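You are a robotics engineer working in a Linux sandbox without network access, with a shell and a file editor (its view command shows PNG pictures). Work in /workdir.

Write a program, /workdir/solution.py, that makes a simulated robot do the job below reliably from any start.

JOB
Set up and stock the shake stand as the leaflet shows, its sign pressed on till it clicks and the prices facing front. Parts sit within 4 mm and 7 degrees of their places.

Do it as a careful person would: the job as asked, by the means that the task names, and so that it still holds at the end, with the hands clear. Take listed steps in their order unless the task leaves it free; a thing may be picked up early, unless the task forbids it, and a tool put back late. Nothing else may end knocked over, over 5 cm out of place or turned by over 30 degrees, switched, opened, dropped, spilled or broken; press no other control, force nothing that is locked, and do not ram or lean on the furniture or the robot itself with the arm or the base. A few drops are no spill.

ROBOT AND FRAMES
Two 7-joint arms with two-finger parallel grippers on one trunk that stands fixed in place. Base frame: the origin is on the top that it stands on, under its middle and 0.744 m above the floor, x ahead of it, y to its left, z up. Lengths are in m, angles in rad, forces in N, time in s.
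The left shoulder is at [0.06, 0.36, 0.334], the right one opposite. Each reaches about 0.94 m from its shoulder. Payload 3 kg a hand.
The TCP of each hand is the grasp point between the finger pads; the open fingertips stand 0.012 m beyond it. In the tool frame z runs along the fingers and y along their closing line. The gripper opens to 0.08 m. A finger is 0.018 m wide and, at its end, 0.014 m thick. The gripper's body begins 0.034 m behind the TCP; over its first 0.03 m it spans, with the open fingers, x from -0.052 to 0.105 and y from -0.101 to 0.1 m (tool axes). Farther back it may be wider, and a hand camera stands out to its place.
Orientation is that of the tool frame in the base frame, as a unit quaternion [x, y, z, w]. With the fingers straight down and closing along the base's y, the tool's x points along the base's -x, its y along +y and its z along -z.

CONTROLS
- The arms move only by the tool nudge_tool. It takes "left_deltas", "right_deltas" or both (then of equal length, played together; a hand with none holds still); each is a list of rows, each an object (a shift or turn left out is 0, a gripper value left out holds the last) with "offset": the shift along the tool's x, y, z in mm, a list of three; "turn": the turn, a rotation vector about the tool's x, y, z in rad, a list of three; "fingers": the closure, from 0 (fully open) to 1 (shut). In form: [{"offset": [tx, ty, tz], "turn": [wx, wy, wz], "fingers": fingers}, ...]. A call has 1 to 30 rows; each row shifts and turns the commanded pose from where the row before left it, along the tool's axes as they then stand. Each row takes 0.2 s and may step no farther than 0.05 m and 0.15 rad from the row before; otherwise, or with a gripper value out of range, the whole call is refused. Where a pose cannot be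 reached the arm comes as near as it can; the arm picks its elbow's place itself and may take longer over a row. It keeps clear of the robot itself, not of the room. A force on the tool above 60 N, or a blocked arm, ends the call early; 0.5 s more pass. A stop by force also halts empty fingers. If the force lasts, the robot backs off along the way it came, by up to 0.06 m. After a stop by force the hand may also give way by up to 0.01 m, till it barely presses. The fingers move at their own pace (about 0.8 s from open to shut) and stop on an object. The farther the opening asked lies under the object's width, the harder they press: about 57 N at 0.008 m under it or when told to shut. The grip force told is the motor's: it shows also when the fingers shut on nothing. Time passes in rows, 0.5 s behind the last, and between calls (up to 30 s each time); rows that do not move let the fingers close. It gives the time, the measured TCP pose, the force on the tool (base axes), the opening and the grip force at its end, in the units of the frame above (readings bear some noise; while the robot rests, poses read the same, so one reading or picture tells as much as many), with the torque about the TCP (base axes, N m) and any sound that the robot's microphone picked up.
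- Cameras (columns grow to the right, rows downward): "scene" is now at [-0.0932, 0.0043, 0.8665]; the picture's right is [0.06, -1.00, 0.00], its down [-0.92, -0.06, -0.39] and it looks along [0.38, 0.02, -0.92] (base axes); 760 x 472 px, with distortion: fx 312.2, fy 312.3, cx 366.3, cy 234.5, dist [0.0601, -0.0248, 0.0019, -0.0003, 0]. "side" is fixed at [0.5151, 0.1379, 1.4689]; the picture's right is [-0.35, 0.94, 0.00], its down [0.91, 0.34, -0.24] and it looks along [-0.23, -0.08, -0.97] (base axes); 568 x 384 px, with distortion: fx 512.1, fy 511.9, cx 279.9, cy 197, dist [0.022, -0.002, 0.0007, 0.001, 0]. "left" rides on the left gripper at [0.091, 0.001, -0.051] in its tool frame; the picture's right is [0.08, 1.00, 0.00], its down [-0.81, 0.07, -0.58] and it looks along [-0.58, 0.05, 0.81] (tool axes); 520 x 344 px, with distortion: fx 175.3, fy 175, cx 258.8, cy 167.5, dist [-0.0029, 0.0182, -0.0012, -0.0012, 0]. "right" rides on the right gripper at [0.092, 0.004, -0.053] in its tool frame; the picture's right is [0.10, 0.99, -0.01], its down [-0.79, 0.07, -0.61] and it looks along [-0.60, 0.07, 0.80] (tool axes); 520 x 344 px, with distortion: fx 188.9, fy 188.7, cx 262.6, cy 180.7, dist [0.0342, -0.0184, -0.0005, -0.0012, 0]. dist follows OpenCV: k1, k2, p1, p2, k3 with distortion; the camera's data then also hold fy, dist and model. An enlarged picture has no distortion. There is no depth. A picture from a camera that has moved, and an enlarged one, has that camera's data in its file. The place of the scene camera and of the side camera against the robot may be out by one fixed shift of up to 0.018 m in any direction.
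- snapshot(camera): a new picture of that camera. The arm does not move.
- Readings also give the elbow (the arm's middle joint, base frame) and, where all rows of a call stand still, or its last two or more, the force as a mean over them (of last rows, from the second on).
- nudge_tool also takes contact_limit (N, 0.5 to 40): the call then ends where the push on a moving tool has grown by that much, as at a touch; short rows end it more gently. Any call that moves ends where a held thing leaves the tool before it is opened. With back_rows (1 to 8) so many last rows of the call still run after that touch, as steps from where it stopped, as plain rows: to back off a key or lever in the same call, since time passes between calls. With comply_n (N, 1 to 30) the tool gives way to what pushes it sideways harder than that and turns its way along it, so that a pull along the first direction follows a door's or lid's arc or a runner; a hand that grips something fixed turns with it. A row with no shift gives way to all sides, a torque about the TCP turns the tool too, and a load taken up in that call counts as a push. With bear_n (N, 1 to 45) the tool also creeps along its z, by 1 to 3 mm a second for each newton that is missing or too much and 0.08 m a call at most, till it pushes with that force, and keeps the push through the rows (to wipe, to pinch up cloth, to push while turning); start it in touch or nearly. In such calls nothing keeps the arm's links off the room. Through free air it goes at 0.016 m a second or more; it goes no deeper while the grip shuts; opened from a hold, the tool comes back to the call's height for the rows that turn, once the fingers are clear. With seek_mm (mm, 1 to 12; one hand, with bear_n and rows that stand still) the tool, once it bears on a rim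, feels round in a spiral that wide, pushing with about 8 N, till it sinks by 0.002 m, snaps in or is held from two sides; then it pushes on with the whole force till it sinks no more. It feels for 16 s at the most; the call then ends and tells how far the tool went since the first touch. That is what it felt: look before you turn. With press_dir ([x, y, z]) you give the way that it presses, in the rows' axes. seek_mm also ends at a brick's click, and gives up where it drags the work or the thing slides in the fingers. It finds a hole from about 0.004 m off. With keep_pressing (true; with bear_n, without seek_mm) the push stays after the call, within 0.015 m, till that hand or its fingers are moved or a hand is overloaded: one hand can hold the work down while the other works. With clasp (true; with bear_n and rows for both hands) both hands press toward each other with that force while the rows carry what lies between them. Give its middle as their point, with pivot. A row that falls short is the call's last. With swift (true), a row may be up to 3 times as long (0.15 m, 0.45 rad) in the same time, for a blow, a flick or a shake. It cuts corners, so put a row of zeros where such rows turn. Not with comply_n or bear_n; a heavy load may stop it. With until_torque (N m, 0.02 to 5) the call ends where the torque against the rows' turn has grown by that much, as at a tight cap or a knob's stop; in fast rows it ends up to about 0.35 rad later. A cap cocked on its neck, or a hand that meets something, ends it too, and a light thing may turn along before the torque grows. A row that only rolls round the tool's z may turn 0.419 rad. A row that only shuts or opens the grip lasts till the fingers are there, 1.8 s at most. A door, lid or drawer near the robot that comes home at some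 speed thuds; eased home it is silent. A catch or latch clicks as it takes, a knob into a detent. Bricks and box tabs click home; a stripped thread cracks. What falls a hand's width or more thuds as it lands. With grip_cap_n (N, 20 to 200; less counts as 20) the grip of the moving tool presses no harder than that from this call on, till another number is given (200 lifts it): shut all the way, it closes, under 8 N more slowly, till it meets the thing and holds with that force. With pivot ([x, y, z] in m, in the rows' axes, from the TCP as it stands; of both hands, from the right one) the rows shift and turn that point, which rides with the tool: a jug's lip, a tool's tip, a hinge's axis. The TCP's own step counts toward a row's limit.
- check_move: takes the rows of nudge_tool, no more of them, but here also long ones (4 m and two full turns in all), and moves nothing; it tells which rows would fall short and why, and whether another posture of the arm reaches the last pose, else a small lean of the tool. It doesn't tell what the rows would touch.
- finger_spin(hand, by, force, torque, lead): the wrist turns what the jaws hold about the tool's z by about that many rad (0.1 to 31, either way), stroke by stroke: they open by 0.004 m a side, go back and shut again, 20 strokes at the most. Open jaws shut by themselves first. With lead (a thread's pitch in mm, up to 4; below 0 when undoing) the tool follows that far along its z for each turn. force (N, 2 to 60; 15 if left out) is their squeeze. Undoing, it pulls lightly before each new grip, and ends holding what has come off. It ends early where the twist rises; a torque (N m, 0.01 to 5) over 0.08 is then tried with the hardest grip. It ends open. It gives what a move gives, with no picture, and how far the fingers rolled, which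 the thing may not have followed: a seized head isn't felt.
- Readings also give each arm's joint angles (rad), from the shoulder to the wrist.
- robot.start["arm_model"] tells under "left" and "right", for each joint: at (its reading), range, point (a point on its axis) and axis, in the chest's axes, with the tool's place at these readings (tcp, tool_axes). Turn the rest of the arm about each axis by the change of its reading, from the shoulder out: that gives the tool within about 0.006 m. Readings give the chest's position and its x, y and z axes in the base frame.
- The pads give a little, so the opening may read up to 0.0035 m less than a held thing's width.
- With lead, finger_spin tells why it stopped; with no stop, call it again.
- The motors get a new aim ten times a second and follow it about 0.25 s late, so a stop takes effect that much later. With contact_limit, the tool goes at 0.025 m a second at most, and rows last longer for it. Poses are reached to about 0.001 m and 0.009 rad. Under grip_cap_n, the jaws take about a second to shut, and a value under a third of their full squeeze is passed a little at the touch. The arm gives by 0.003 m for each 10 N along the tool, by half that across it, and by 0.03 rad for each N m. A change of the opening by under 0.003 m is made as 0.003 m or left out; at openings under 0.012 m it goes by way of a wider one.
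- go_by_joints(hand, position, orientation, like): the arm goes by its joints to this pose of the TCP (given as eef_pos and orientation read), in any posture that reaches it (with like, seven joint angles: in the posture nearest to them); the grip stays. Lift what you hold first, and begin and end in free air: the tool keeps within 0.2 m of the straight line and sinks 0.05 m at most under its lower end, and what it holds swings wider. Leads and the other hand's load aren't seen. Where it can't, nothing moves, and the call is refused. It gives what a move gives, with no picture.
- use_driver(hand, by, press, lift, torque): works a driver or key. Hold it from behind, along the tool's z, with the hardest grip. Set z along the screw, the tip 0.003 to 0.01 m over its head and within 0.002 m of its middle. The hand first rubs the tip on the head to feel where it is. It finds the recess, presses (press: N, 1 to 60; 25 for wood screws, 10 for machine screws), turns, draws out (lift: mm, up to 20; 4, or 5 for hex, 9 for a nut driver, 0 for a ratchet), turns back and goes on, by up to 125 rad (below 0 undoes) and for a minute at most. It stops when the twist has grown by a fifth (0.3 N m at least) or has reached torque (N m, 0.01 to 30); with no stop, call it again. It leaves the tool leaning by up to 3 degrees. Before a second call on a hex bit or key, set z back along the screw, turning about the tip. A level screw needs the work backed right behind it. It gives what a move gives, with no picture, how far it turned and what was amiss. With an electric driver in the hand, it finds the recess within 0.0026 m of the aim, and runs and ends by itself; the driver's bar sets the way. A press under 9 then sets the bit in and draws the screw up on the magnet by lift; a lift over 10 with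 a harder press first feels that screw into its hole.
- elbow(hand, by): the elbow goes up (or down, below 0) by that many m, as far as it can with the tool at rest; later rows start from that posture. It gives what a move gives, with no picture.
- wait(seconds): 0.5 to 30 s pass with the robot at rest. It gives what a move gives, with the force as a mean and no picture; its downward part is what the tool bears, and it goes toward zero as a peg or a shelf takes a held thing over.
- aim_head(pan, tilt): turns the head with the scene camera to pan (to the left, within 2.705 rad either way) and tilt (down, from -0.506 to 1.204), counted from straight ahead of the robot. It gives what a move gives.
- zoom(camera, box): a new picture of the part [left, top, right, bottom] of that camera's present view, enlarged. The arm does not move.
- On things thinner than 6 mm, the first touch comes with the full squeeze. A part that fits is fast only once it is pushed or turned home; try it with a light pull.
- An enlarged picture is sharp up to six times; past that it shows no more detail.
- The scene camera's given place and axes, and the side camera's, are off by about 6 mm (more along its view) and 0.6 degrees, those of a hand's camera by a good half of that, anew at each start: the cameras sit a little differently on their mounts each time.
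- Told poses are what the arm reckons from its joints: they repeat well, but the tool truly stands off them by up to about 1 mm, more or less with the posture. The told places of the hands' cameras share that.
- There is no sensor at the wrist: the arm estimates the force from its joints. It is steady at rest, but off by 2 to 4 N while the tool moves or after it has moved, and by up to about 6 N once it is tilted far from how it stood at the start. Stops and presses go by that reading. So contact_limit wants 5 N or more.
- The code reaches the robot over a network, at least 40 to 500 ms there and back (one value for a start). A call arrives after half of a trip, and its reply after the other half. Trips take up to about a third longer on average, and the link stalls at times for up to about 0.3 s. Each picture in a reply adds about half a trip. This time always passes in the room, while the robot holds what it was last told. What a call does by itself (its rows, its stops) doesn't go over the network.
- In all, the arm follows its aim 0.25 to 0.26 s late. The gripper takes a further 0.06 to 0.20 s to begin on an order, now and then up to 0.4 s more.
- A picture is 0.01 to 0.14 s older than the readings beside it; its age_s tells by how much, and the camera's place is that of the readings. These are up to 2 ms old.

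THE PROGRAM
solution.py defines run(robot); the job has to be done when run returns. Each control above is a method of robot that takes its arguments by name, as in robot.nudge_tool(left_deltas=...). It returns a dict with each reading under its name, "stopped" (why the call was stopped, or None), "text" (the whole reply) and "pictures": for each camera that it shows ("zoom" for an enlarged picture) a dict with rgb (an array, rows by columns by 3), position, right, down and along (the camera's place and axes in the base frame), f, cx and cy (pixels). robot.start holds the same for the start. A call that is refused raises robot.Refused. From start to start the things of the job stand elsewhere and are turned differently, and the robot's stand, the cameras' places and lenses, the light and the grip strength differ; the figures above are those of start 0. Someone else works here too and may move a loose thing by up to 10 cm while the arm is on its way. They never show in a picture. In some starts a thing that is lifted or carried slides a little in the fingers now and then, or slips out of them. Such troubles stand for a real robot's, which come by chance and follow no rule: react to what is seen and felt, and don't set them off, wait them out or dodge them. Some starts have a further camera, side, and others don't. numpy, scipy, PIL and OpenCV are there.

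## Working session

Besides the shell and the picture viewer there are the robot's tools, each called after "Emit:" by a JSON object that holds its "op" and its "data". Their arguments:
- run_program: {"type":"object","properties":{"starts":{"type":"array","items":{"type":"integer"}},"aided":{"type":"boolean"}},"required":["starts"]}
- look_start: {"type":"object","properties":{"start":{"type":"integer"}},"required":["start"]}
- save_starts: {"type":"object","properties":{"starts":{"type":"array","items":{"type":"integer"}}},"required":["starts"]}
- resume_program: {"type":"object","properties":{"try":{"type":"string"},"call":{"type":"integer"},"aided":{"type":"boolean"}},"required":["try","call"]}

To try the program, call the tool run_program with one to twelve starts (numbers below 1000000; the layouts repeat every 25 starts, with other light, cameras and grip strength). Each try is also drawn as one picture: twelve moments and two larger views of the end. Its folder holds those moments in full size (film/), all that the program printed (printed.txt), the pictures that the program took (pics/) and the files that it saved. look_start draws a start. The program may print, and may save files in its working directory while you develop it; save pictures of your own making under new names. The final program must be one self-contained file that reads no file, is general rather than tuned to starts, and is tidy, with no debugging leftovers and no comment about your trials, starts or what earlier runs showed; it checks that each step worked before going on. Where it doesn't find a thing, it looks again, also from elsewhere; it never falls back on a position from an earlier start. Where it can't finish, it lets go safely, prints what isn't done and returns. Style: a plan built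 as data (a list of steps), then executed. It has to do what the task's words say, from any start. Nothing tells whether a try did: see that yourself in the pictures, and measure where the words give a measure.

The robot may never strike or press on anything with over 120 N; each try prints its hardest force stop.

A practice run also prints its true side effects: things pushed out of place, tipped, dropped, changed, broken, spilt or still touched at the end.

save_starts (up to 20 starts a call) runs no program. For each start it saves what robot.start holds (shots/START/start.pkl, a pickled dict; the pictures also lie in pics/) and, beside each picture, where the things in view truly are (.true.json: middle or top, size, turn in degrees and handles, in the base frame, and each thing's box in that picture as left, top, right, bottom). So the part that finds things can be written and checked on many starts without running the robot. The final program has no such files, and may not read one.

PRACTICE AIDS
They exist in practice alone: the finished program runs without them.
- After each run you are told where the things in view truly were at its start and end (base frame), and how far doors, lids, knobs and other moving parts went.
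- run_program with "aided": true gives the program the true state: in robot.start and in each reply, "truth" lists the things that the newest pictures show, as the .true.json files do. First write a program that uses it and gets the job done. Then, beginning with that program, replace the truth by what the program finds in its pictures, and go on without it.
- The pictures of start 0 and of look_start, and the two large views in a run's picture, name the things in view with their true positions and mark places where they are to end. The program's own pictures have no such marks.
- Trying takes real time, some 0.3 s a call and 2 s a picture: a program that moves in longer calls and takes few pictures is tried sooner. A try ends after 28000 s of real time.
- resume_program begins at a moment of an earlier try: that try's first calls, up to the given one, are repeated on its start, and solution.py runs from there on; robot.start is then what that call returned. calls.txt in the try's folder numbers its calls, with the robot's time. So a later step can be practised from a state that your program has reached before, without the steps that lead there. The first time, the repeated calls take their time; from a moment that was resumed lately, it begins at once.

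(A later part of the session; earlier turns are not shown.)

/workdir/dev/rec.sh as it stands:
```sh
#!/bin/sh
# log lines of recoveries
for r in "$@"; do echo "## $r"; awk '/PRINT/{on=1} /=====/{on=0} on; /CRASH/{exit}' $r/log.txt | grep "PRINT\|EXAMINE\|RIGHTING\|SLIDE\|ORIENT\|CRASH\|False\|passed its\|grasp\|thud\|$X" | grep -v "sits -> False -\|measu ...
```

```bash
cd /workdir && cat src/47_fit.py src/49_strays.py src/50_rig.py
```

```text
# ---------------------------------------------------------------------------
# Fitting shapes to the edges in pictures
# ---------------------------------------------------------------------------

def spread(x=0.0, y=0.0, z=0.0, lean=0.0, roll=0.0, yaw=0.0, size=0.0):
    """How unsure a thing's pose is along its own axes (mm, degrees), and its size (a share)."""
    return np.array([x * MM, y * MM, z * MM, *np.radians([lean, roll, yaw]), size])


def moved(pose, scale, change):
    """The matrix that takes a shape's points into the room after a change of its pose and size."""
    return pose @ small_motion(change) @ np.diag([scale * (1 + change[6])] * 3 + [1])


class Match:
    """The pieces of a shape's edges that a view shows, paired with edges in the picture."""

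    def __init__(self, view, shape, placing, solids, reach):
        self.view = view
        scale = np.linalg.norm(placing[:3, 0])
        pieces = shape.edges_seen_from(apply(inverse(placing), view.eye))
        own = [solid.placed(placing @ np.diag([1 / scale] * 3 + [1]), scale) for solid in shape.solids]
        ends = apply(placing, pieces)
        lengths = np.linalg.norm(np.diff(view.project(ends), axis=1)[:, 0], axis=1)
        shown = view.shows(ends.mean(axis=1), own + list(solids), 0.0003) & (lengths > 0.6)
        self.points = pieces[shown].mean(axis=1)
        self.scan = EdgeScan(view, ends[shown], reach) if shown.sum() >= 6 else None
        self.found = self.weights = None

    def offsets(self, placing, camera=None):
        """How far the pieces lie across their scanned places, in steps, for another placing."""
        camera = self.view.pose if camera is None else camera
        pixels = self.view.pixels(apply(inverse(camera) @ placing, self.points))
        return ((pixels - self.scan.middles) * self.scan.normals).sum(axis=1)

    def slopes(self, pose, scale, spreads, change):
        """By how many steps each piece moves when the pose changes by each of its spreads."""
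        now = self.offsets(moved(pose, scale, change))
        return np.array([self.offsets(moved(pose, scale, change + 0.1 * step)) - now for step in np.diag(spreads)]) / 0.1

    def pair(self, placing, width):
        self.found, self.weights = self.scan.nearest(self.offsets(placing), width)

    def misses(self, placing, camera=None):
        """The weighted distances of the pieces from their paired edges."""
        blur = np.maximum(0.3 * MM / self.scan.step, 0.5)
        return (self.offsets(placing, camera) - self.found) * self.weights / blur


def solve(misses, spreads, start=None):
    """The values, each within about its spread of zero, that make the misses least; outliers count little."""
    free = np.flatnonzero(spreads)
    values = np.zeros(len(spreads)) if start is None else start.copy()
    for _ in range(3):
        now = misses(values)
        slopes = np.array([(misses(values + step) - now) / 1e-3 for step in 1e-3 * np.diag(spreads)[free]]).T
        step = np.zeros(len(free))
        for softness in (9.0, 3.0, 1.0, 1.0):
            weighted = slopes.T / (1 + (now + slopes @ step) ** 2 / softness)
            step = -np.linalg.solve(weighted @ slopes + np.eye(len(free)),
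                                    weighted @ now + values[free] / spreads[free])
        values[free] += step * spreads[free]
    return values


def search(matches, pose, scale, spreads):
    """The change of pose, within about three spreads, that lays most of the shape on edges."""
    slopes = [match.slopes(pose, scale, spreads, np.zeros(7)) for match in matches]
    travel = np.concatenate([s * match.scan.step for match, s in zip(matches, slopes)], axis=1)
    sways, ways = np.linalg.eigh(travel @ travel.T / travel.shape[1])
    sways = np.sqrt(np.maximum(sways, 1e-14))
    chance = np.random.default_rng(0)
    tries = np.zeros((1, 7))
    for sway in np.geomspace(1.4 * sways.max(), min(0.15 * MM, sways.max()), 7):
        kept, tries = tries, np.repeat(tries, 2400 // len(tries), axis=0)
        widths = np.minimum(sway / sways, 1.4) * chance.choice([0.3, 1.0], size=(len(tries), 7))
        tries = np.concatenate([kept, tries + (chance.normal(size=tries.shape) * widths) @ ways.T * (spreads > 0)])
        scores = sum(m.scan.score(tries @ s, max(0.3 * sway, 0.3 * MM)) for m, s in zip(matches, slopes))
        tries = tries[np.argsort(0.2 * (tries ** 2).sum(axis=1) - scores)[:30]]
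    return tries[0] * spreads


@dataclass
class Fit:
    """A fitted pose and size, with the share of the shape's shown edges that the pictures bear out.

    Firmness is that share among the edges that tell the place along the least certain axis.
    Shown is the share of all its edges that nothing hides.
    """
    pose: np.ndarray
    scale: float
    share: float = 0.0
    firmness: float = 0.0
    shown: float = 0.0
    matches: tuple = ()


def fit(views, shape, pose, scale, spreads, solids=()):
    """Fits a shape to the views, starting from a pose that is unsure by the spreads."""
    def matched(change, reach):
        matches = [Match(view, shape, moved(pose, scale, change), solids, reach) for view in views]
        return [match for match in matches if match.scan]

    extent = np.abs(shape.edges).max()
    matches = matched(np.zeros(7), 0.002 + 3 * np.linalg.norm([*spreads[:3], *(0.7 * extent * spreads[3:])]))
    if not matches:
        return Fit(pose, scale)
    change = search(matches, pose, scale, spreads)
    matches = matched(change, 0.005)
    if not matches:
        return Fit(pose, scale)
    for width in (0.9 * MM, 0.5 * MM, 0.35 * MM):
        for match in matches:
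            match.pair(moved(pose, scale, change), width)
        change = solve(lambda c: np.concatenate([m.misses(moved(pose, scale, c)) for m in matches]),
                       spreads, change)
    borne_out = np.concatenate([match.weights for match in matches]) > 0.3
    telling = np.abs(np.concatenate([match.slopes(pose, scale, spreads, change) for match in matches], axis=1))[:3]
    firmness = min(row @ borne_out / row.sum() for row in telling if row.any())
    shown = len(borne_out) / len(views) / len(shape.edges_seen_from(np.ones(3)))
    return Fit(pose @ small_motion(change), scale * (1 + change[6]), borne_out.mean(), firmness, shown, matches)


def calibrate(matches, pose, scale, mounts):
    """From matches of the base seen from many sides: its pose, its size and the cameras' mounts."""
    cameras = sorted({match.view.camera for match in matches})

    def mount(values, camera):
        return mounts[camera] @ small_motion(values[7 + 6 * cameras.index(camera):])

    def misses(values):
        sags = values[7 + 6 * len(cameras):].reshape(-1, 3)
        return np.concatenate([m.misses(moved(pose, scale, values),
                                        shift(*sag) @ m.view.told @ mount(values, m.view.camera))
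                               for m, sag in zip(matches, sags)])

    spreads = np.concatenate([spread(20, 20, 15, 0, 0, 5, 0.08), *[spread(3, 3, 3, 0.4, 0.4, 0.4)[:6]] * len(cameras),
                              [0.15 * MM] * 3 * len(matches)])
    values = solve(misses, spreads, solve(lambda v: misses(v) / 8, spreads))
    return (pose @ small_motion(values), scale * (1 + values[6]),
            {**mounts, **{camera: mount(values, camera) for camera in cameras}})


# ---------------------------------------------------------------------------
# Finding a part that has fallen, however it lies
# ---------------------------------------------------------------------------

# How much differences in the logarithms of red, green and blue count: those of brightness count little.
HUE = np.array([(0.15, 1, 0), (0.15, -1, 0.7), (0.15, 0, -0.7)])


class Clues:
    """What a view shows of a sought part: pixels that have its paints rather than their backdrop's, and edges."""

    def __init__(self, view, paints, backdrops, known):
        self.view = view
        colours = np.log(cv2.GaussianBlur(view.image, (0, 0), 0.9) + 8)
        free = ~pixels_showing(view, [*view.covers, *known])
        behind = np.zeros_like(colours)
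        zones = [pixels_showing(view, solids) & free for solids in backdrops]
        for number, zone in enumerate(zones):
            bare = zone & ~np.any(zones[number + 1:], axis=0)
            behind[zone | (not number)] = np.median(colours[bare if bare.any() else free], axis=0)
            if not number:
                table = behind[0, 0].copy()
        unlike = np.min([np.linalg.norm((colours - table - paint) @ HUE, axis=2) for paint in paints], axis=0)
        novel = np.minimum(np.linalg.norm((colours - behind) @ HUE, axis=2), 0.45)
        self.paint = np.float32(np.clip(2 * (novel - unlike) / (novel + unlike + 0.05), -0.7, 1) * free)
        dy, dx = np.gradient(colours, axis=(0, 1))
        power = (dx * dx + dy * dy).sum(axis=2)
        ways = np.dstack([(dx * dx - dy * dy).sum(axis=2), 2 * (dx * dy).sum(axis=2)])
        self.edges = np.float32(ways * (free / (power + 25 * np.median(power) + 1e-6))[..., None])
        self.layers = None

    def blur(self, width):
        """Readies the sums of paint along the rows, and the edges spread over a width (m)."""
        pixels = max(width * self.view.focal[0] / self.view.eye[2], 0.5)
        edges = cv2.GaussianBlur(self.edges, (0, 0), pixels) * np.hypot(1, 0.6 * pixels)
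        edges /= np.maximum(np.linalg.norm(edges, axis=2, keepdims=True), 1)
        edges[[0, -1]] = edges[:, [0, -1]] = self.paint[[0, -1]] = 0
        self.layers = np.float32(np.dstack([np.cumsum(self.paint, axis=1) - self.paint / 2, edges]))

    def support(self, corners):
        """How well the view bears out each of many rectangles in the room: by the paint in it and the edges round it."""
        view, sides = self.view, np.linalg.norm(corners[0, 1:3] - corners[0, :2], axis=1)
        pixels = view.project(corners)
        steps = np.roll(pixels, -1, axis=1) - pixels
        sampled = view.sample(pixels[:, :, None] + np.linspace(0.06, 0.94, 8)[:, None] * steps[:, :, None], self.layers)
        sums, straight, slant = np.moveaxis(sampled.mean(axis=2), 2, 0)
        dx, dy = np.moveaxis(steps, 2, 0)
        paint = (sums * dy).sum(axis=1) * np.sign(dx[:, 0] * dy[:, 1] - dy[:, 0] * dx[:, 1])
        edges = ((straight * (dy * dy - dx * dx) - 2 * slant * dx * dy) / (np.hypot(dx, dy) + 1e-6)).sum(axis=1)
        pixel = np.maximum(apply(inverse(view.pose), corners.mean(axis=1))[:, 2], 0) / view.focal[0]
        return paint * pixel ** 2 / sides.prod() + edges * pixel / (2 * sides.sum())


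def hunt_fallen(clues, shape, scale, table, near, reach, count):
    """The likeliest poses of a part in any attitude, within reach of a place: (likeness, pose), best first."""
    chance, half = np.random.default_rng(0), scale * np.array([shape.solids[0].half[0], shape.height * MM / 2])
    corners = np.array([(-1, -1), (1, -1), (1, 1), (-1, 1)]) * half
    lowest = table + scale * shape.solids[0].half[1]

    def likeness(middles, attitudes):
        axes, total = attitudes.as_matrix()[:, :, ::2], 0
        for clue in clues:
            if shape.flanks:
                axes[:, :, 0] = unit(np.cross(axes[:, :, 1], middles - clue.view.eye))
            total += clue.support(middles[:, None] + corners @ np.swapaxes(axes, 1, 2)) / len(clues)
        sunk = table - middles[:, 2] + np.abs(axes[:, 2]) @ half
        return total - 40 * np.maximum(sunk, 0) - (np.linalg.norm((middles - near)[:, :2], axis=1) / reach) ** 4

    middles = []
    for clue in clues:
        weights = np.maximum(cv2.GaussianBlur(clue.paint, (0, 0), 2), 0.02).ravel() ** 2
        rows, columns = np.divmod(chance.choice(weights.size, 30000 // len(clues), p=weights / weights.sum()),
                                  clue.view.size[0])
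        rays = clue.view.rays(np.c_[columns, rows])
        heights = lowest + chance.choice([0, 0.02, 0.1], len(rays)) * np.sqrt(chance.random(len(rays)))
        middles.append(clue.view.eye + rays * ((heights - clue.view.eye[2]) / np.minimum(rays[:, 2], -0.05))[:, None])
    middles = np.concatenate(middles)
    leans = chance.normal(size=(len(middles), 3)) * chance.choice([0, 0.3, 2], (len(middles), 1))
    attitudes = (Rotation.from_rotvec(np.outer(chance.uniform(0, 2 * np.pi, len(middles)), UP))
                 * Rotation.from_rotvec(leans + [np.pi / 2, 0, 0]))
    for width, kept in zip(np.geomspace(0.2 * half.min(), 0.5 * MM, 7), (900, 500, 300, 200, 120, 80, 60)):
        for clue in clues:
            clue.blur(width)
        scores = likeness(middles, attitudes)
        order = np.argsort(-scores)
        cells = np.unique(np.round(middles[order] / (0.25 * half.min())), axis=0, return_index=True)[1]
        best = order[np.sort(cells)[:kept]]
        for _ in range(3):
            parents = np.repeat(best, 24)
            moves = chance.normal(size=(len(parents), 6)) * chance.choice([0, 1.5 * width], (len(parents), 6))
            moves[::24] = 0
            middles = middles[parents] + moves[:, :3]
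            attitudes = attitudes[parents] * Rotation.from_rotvec(moves[:, 3:] / [half[1], half.max(), half[0]])
            scores = likeness(middles, attitudes)
            best = scores.reshape(-1, 24).argmax(axis=1) + np.arange(0, len(parents), 24)
        middles, attitudes, scores = middles[best], attitudes[best], scores[best]
    found = []
    while len(found) < count and scores.max() > 0:
        best = np.argmax(scores)
        pose = shift(*middles[best]) @ turn(*attitudes[best].as_rotvec()) @ shift(z=-half[1])
        found.append((scores[best], pose))
        scores[np.linalg.norm(middles - middles[best], axis=1) < 0.1 * reach] = 0
    return found


def upended(shape, scale, quarters):
    """Turns a part in its own plane, about its middle."""
    middle = shift(z=shape.height / 2 * scale * MM)
    return middle @ turn(y=quarters * np.pi / 2) @ inverse(middle)


def fit_fallen(views, shape, pose, scale, solids):
    """Fits a part that lies about at a pose, whichever end is its top."""
    squarish = abs(2 * shape.solids[0].half[0] / (shape.height * MM) - 1) < 0.2
    fits = []
    for quarters in range(0, 4, 1 if squarish else 2):
        found = Fit(pose @ upended(shape, scale, quarters), scale)
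        for share in (1, 0.5, 0.25):
            found = fit(views, shape, found.pose, scale, share * spread(3, 3, 3, 5, 3, 0 if shape.flanks else 3), solids)
        fits.append(found)
    return max(fits, key=lambda found: found.share + 0.02 * found.pose[2, 2])


# ---------------------------------------------------------------------------
# The robot's controls
# ---------------------------------------------------------------------------

FULL_OPENING = 0.08


class Rig:
    """Calls the robot and keeps its latest readings."""

    def __init__(self, robot):
        self.robot = robot
        self.readings = robot.start
        self.arms = {hand: Arm(hand, robot.start) for hand in HANDS}
        self.trunk = Obstacles(trunk_solids(self.arms.values()))
        self.feet = Obstacles(feet_solids(self.arms.values()))
        self.aims = {hand: self.pose(hand) for hand in HANDS}
        self.sounds = ""

    def call(self, control, **arguments):
        try:
            reply = getattr(self.robot, control)(**arguments)
        except self.robot.Refused as refusal:
            raise NoWay(f"{control} was refused: {refusal}") from refusal
        if "left_eef_pos" in reply:
            self.readings = reply
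        self.sounds += str(reply.get("heard") or "")
        return reply

    def pose(self, hand):
        pose = shift(*self.readings[f"{hand}_eef_pos"])
        pose[:3, :3] = Rotation.from_quat(self.readings[f"{hand}_orientation"]).as_matrix()
        return pose

    def joints(self, hand):
        return np.array(self.readings[f"{hand}_joint angles"])

    def opening(self, hand):
        return self.readings[f"{hand}_opening"]

    def force(self, hand):
        return np.array(self.readings[f"{hand}_contact_force"])

    @staticmethod
    def rows(start, poses, speed):
        """Rows that lead through the poses at about that speed."""
        rows = []
        for pose in poses:
            distance, angle = gap_between(start, pose)
            count = int(max(distance / (0.2 * speed), angle / 0.12)) + 1
            stages = [blend(start, pose, k / count) for k in range(count + 1)]
            for a, b in zip(stages, stages[1:]):
                step = inverse(a) @ b
                rows.append({"offset": (step[:3, 3] / MM).tolist(), "turn": rotation_vector(step).tolist()})
            start = pose
        return rows

    def nudge(self, hand, rows, **options):
        return self.call("nudge_tool", **{f"{hand}_deltas": rows}, **options)

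    def glide(self, hand, *poses, speed=0.1, **options):
        """Moves the tool straight through the poses; tells whether nothing stopped it."""
        rows = self.rows(self.aims[hand], poses, speed) + [{}]
        for first in range(0, len(rows), 30):
            if self.nudge(hand, rows[first:first + 30], **options)["stopped"]:
                self.aims[hand] = self.pose(hand)
                return False
        return self.arrived(hand, poses[-1])

    def arrived(self, hand, aim):
        distance, angle = gap_between(self.pose(hand), aim)
        there = distance < 0.004 and angle < 0.03
        self.aims[hand] = aim if there else self.pose(hand)
        return there

    def swing(self, hand, goal, halvings=3):
        """Moves straight by the joints, in legs that keep the tool near a line; tells whether it kept to them."""
        arm, start = self.arms[hand], self.joints(hand)
        poses = arm.frames(np.linspace(start, goal, 13))[:, 7]
        track, end = poses[:, :3, 3], poses[-1]
        bulge = np.linalg.norm(track - np.linspace(track[0], track[-1], 13), axis=1).max()
        if not halvings or (bulge < 0.15 and track[:, 2].min() > track[[0, -1], 2].min() - 0.035):
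            with suppress(NoWay):
                reply = self.call("go_by_joints", hand=hand, position=end[:3, 3].tolist(), like=goal.tolist(),
                                  orientation=Rotation.from_matrix(end[:3, :3]).as_quat().tolist())
                if not self.arrived(hand, end) and reply["stopped"]:
                    raise Trouble(f"the {hand} arm was stopped: {reply['stopped']}")
                return self.stands_like(hand, goal)
        if halvings:
            return self.swing(hand, (start + goal) / 2, halvings - 1) and self.swing(hand, goal, halvings - 1)
        return self.glide(hand, *poses[4::4]) and self.stands_like(hand, goal)

    def stands_like(self, hand, joints):
        """Whether all the arm's links are close to where that posture has them."""
        here, there = Arm.balls(self.arms[hand].frames([self.joints(hand), joints]))
        return np.linalg.norm(here - there, axis=1).max() < 0.06

    def set_opening(self, hand, opening, **options):
        closure = float(np.clip(1 - opening / FULL_OPENING, 0, 1))
        self.nudge(hand, [{"fingers": closure}, {}], **options)
```

```bash
cd /workdir && X=HOLD W=150 dev/rec.sh runs/035_* | grep -v "Traceback\|File" | head -150
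```

```text
## runs/035_start302
153 P: dropped divider
187 EXAMINE True divider [472,320,10] [0,1,0.01] askew  TRUE [-0.3,-0.8,0.9] yaw -8.8 tilt 90
187 RIGHTING divider left w58 at[22,-18,29] tilt40->end [478,321,55] c2.0
195 grasp -> 0.0562 0.0575 53.9
201 measure_hold HOLD
229 EXAMINE False divider [501,338,-945] [-1,0,0]   TRUE [-1001,6.6,0.6] yaw -0.1 tilt 90
296 EXAMINE True divider [498,343,56] [-0.99,-0.11,0] askew  TRUE [-0.4,0.6,1.1] yaw -1.7 tilt 90
296 RIGHTING divider left w3 at[-46,0,31] tilt60->up [501,338,-4] c2.3
303 grasp -> 0.003 0.0030 54.6
307 measure_hold HOLD
331 grasp -> 0.003 0.0030 54.0
338 measure_hold HOLD
420 P: dropped bottle
## runs/035_start305
127 P: dropped sign
164 EXAMINE True sign [443,117,41] [0,-0,1] askew  TRUE [0.2,0.1,0.8] yaw -0.6 tilt 0
164 RIGHTING sign left w4 at[-0,0,30] tilt0->up [462,128,3] c0.5
174 grasp -> 0.0038 0.0037 64.8
178 measure_hold HOLD
200 grasp -> 0.0038 0.0037 64.9
263 P: dropped divider
304 EXAMINE True divider [401,287,-1] [-0.01,1,-0] askew  TRUE [1.4,0.8,-0.9] yaw 11.4 tilt 90
304 slide SLIDE divider left w0 at[-0,18,27] tilt0->flat(T) [392,352,-1] c0.1 [0,40]
326 EXAMINE True divider [401,326,-0] [0,1,-0.01] askew  TRUE [1.1,0.3,-0.4] yaw 11.2 tilt 90
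326 RIGHTING divider left w54 at[-1,-18,25] tilt20->end [389,233,58] c0.8
334 grasp -> 0.052 0.0536 64.9
340 measure_hold HOLD
359 sink -> False left [0.3,-0.2,10.2] open 0.052 F [1.2,0.9,-2.3]
377 EXAMINE True divider [410,246,58] [-0.99,-0.11,-0] askew  TRUE [-0.6,0.3,1.1] yaw 2.0 tilt 90
377 RIGHTING divider left w3 at[-2,0,43] tilt60->up [414,241,3] c1.4
384 grasp -> 0.0027 0.0028 64.7
388 measure_hold HOLD
414 grasp -> 0.0027 0.0028 65.1
543 P: dropped bottle
## runs/035_start306
112 P: dropped sign
149 EXAMINE True sign [497,362,-4] [-0,1,-0.08] askew  TRUE [-1.2,0.3,0.3] yaw -0.3 tilt 94
149 RIGHTING sign left w59 at[1,-17,30] tilt20->end [416,478,92] c1.0
157 grasp -> 0.0586 0.0595 25.0
163 measure_hold HOLD
190 EXAMINE True sign [402,452,92] [-1,0,0] askew  TRUE [0.1,0.2,0.6] yaw -7.0 tilt 90
190 RIGHTING sign right w4 at[43,0,49] tilt60->up [401,452,-3] c1.2
199 grasp -> 0.004 0.0041 25.5
205 measure_hold HOLD
228 grasp -> 0.004 0.0041 25.2
287 P: dropped divider
322 EXAMINE True divider [453,553,12] [0,1,0.01] askew  TRUE [0.5,-0.3,0.2] yaw 37.6 tilt 90
322 RIGHTING divider left w59 at[1,18,30] tilt20->end [440,589,59] c1.3
329 grasp -> 0.0583 0.0595 24.7
336 measure_hold HOLD
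363 EXAMINE True divider [470,579,59] [-0.99,-0.11,-0.01] askew  TRUE [-0.1,-0.5,1.1] yaw 4.7 tilt 90
363 RIGHTING divider left w3 at[-2,0,49] tilt61->up [467,574,-3] c1.4
370 grasp -> 0.0031 0.0031 24.9
375 measure_hold HOLD
398 grasp -> 0.0031 0.0031 25.0
492 P: dropped bottle
## runs/035_start310
126 P: dropped sign
161 EXAMINE True sign [278,406,17] [-0,1,-0.07] askew  TRUE [-0.5,1.5,0.4] yaw 0.5 tilt 94
161 slide SLIDE sign left w0 at[0,22,26] tilt45->flat(T) [447,408,18] c0.6 [140,0]
183 EXAMINE True sign [397,404,-2] [-0,1,-0.06] askew  TRUE [-0.6,1.3,1] yaw 0.2 tilt 94
183 slide SLIDE sign left w0 at[-0,19,29] tiltnan->flat(T) [467,402,-0] c0.4 [40,0]
205 EXAMINE True sign [435,404,-1] [-0,1,-0.08] askew  TRUE [0.3,0.2,0.7] yaw 0.6 tilt 94
205 RIGHTING sign left w60 at[1,-17,31] tilt20->end [295,448,95] c1.1
212 grasp -> 0.0582 0.0595 65.9
217 P: the left arm was stopped: stopped (left hand): the held thing left the tool; the commanded pose is now the measured one
251 EXAMINE True sign [407,427,11] [-0.13,0.99,-0.07] askew  TRUE [-0.6,0.7,-0.2] yaw 0.2 tilt 93
251 RIGHTING sign left w60 at[1,-17,31] tilt13->end [295,448,95] c1.1
258 grasp -> 0.0588 0.0595 64.9
269 measure_hold HOLD
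294 EXAMINE True sign [292,418,95] [-1,0,-0] askew  TRUE [-1.2,-0.6,0.9] yaw 16.5 tilt 90
294 RIGHTING sign right w4 at[79,0,49] tilt75->up [291,418,1] c5.4
305 P: the fingers did not get the sign
339 EXAMINE True sign [282,418,95] [-0.99,0.12,-0.01] askew  TRUE [-0.5,-0.9,0.3] yaw -2.1 tilt 90
339 RIGHTING sign left w60 at[1,-17,31] tilt63->end [295,448,95] c0.3
347 grasp -> 0.0588 0.0595 65.8
351 measure_hold HOLD
376 EXAMINE True sign [293,418,95] [-1,0,0] askew  TRUE [-1,-0.2,1] yaw -14.5 tilt 90
376 RIGHTING sign left w4 at[79,0,49] tilt75->up [293,418,1] c6.3
382 grasp -> 0.0042 0.0041 65.4
389 measure_hold HOLD
395 measure sign [104] False 0.42/0.40 moved [-2.9,0,-0.9] [-0.1,0.3,0.3] TRUE [-0.5,0.6,19.6] yaw -0.4 tilt 14
395 measure sign [103,104] False 0.53/0.47 moved [-1,0.1,-1.1] [-0,0.3,-0.1] TRUE [-0.5,0.6,19.6] yaw -0.4 tilt 14
402 ! nudge_tool stopped in row 5 (left hand): the force on the tool passed its limit at 60 N (the readings are from after the stop) None
417 grasp -> 0.0036 0.0041 65.4
484 P: dropped divider
519 EXAMINE True divider [292,278,15] [-0,1,0.01] askew  TRUE [0.1,0.1,0.6] yaw -23.1 tilt 90
519 RIGHTING divider left w60 at[-45,18,31] tilt50->end [350,468,62] c3.4
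526 grasp -> 0.058 0.0595 66.1
532 measure_hold HOLD
560 EXAMINE True divider [347,441,62] [-1,0,0] askew  TRUE [-0.7,-0.5,0.9] yaw 9.5 tilt 90
560 RIGHTING divider left w3 at[-2,0,49] tilt60->up [300,558,1] c0.8
567 grasp -> 0.0031 0.0031 65.4
575 measure_hold HOLD
597 grasp -> 0.0031 0.0031 65.8
623 P: dropped bottle
## runs/035_start319
128 P: dropped sign
150 EXAMINE False sign [357,467,-905] [-0.02,-0.08,1]   TRUE [-12.2,-87.3,912.3] yaw 9.6 tilt 94
190 EXAMINE True sign [346,468,10] [-0,1,-0.06] askew  TRUE [0,0.9,-0.2] yaw -0.2 tilt 94
190 RIGHTING sign left w55 at[-28,16,26] tilt11->end [355,437,82] c2.8
197 grasp -> 0.0537 0.0549 43.1
198 P: the sign slipped out of the fingers
234 EXAMINE True sign [338,470,10] [-0,1,-0.06] askew  TRUE [0.4,0.7,-0] yaw -0.4 tilt 94
234 RIGHTING sign left w55 at[29,-17,26] tilt20->end [362,492,82] c2.4
242 grasp -> 0.0537 0.0549 42.9
245 P: the left arm was stopped: stopped (left hand): the held thing left the tool; the commanded pose is now the measured one
267 locate -> LOCATE rack False ([354,465,-10],-97)
282 EXAMINE False sign [355,454,-828] [0.99,-0.14,-0]   TRUE [871,-73.9,177.2] yaw -6.5 tilt 92
294 EXAMINE True sign [341,268,44] [0.15,0.99,0.02] askew  TRUE [-0.5,0.3,0.3] yaw 0.1 tilt 92
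294 RIGHTING sign left w55 at[7,18,26] tilt42->end [369,544,82] c4.1
303 grasp -> 0.0543 0.0549 43.0
317 measure_hold HOLD
347 EXAMINE True sign [369,568,65] [0.53,-0.02,0.85] askew  TRUE [-0.2,0,0.2] yaw 0.0 tilt 32
347 RIGHTING sign left w4 at[1,0,31] tilt47->up [358,465,-5] c0.8
354 grasp -> 0.0037 0.0038 42.6
360 measure_hold HOLD
379 sink -> False left [0.3,-0.2,7] open 0.0037 F [1.6,0.6,1.1]
382 sink -> False left [-0.4,-0.2,6] open 0.0037 F [0.7,-0.5,4.1]
385 sink -> False left [0.4,0.8,5.9] open 0.0037 F [1.2,-0.9,1]
400 grasp -> 0.0037 0.0038 43.2
461 P: dropped divider
496 EXAMINE True divider [314,307,2] [0.07,0.96,-0.27] askew  TRUE [-0.2,0.4,0] yaw -13.0 tilt 106
496 slide SLIDE divider left w0 at[1,21,25] tilt25->flat(T) [346,313,9] c1.1 [35,-20]
520 EXAMINE True divider [336,298,-9] [-0,1,0.01] askew  TRUE [-0.4,-0.2,0.2] yaw -1.6 tilt 90
520 slide SLIDE divider left w0 at[-0,18,28] tilt0->flat(T) [300,325,-9] c1.2 [-40,0]
524 P: the left arm has no free way
558 EXAMINE True divider [336,298,-9] [0,1,0.01] askew  TRUE [-0.2,-0.1,0.1] yaw -1.6 tilt 90
558 P: no hand can pick up the divider that fell
593 EXAMINE True divider [336,298,-9] [0,1,0] askew  TRUE [-0.3,-0.2,0] yaw -1.6 tilt 90
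593 P: no hand can pick up the divider that fell
628 EXAMINE True divider [336,298,-9] [0,1,-0] askew  TRUE [-0.4,-0.1,0] yaw -1.6 tilt 90
628 P: no hand can pick up the divider that fell
663 EXAMINE True divider [336,298,-9] [0,1,0] askew  TRUE [-0.3,-0.2,0.1] yaw -1.6 tilt 90
663 P: no hand can pick up the divider that fell
698 EXAMINE True divider [336,298,-9] [0,1,0] askew  TRUE [-0.3,-0.3,0.1] yaw -1.6 tilt 90
698 P: no hand can pick up the divider that fell
733 EXAMINE True divider [336,298,-9] [0,1,0.01] askew  TRUE [-0.4,-0.2,0.1] yaw -1.6 tilt 90
733 P: no hand can pick up the divider that fell
768 EXAMINE True divider [336,298,-9] [0.01,1,-0] askew  TRUE [-0.4,-0.1,0] yaw -1.6 tilt 90
768 P: no hand can pick up the divider that fell
803 EXAMINE True divider [336,298,-9] [0,1,0.01] askew  TRUE [-0.3,-0.4,-0.1] yaw -1.6 tilt 90
803 P: no hand can pick up the divider that fell
838 EXAMINE True divider [336,298,-8] [0,1,0.01] askew  TRUE [-0.4,-0.5,0.1] yaw -1.6 tilt 90
838 P: no hand can pick up the divider that fell
873 EXAMINE True divider [336,298,-9] [0,1,0.01] askew  TRUE [-0.3,0,0.1] yaw -1.6 tilt 90
873 P: no hand can pick up the divider that fell
875 P: put in the right divider; put in the back left bottle; put in the back middle bottle; put in the back right bottle; put in the front left bottl
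875 PRINT VERDICT worst 317.9 right divider [-0.7,56.8,0.3] 0 0 back left bottle [27.8,-240.1,-13] 0 0 back middle bottle [209.2,-18.7,-13] 0 0
```

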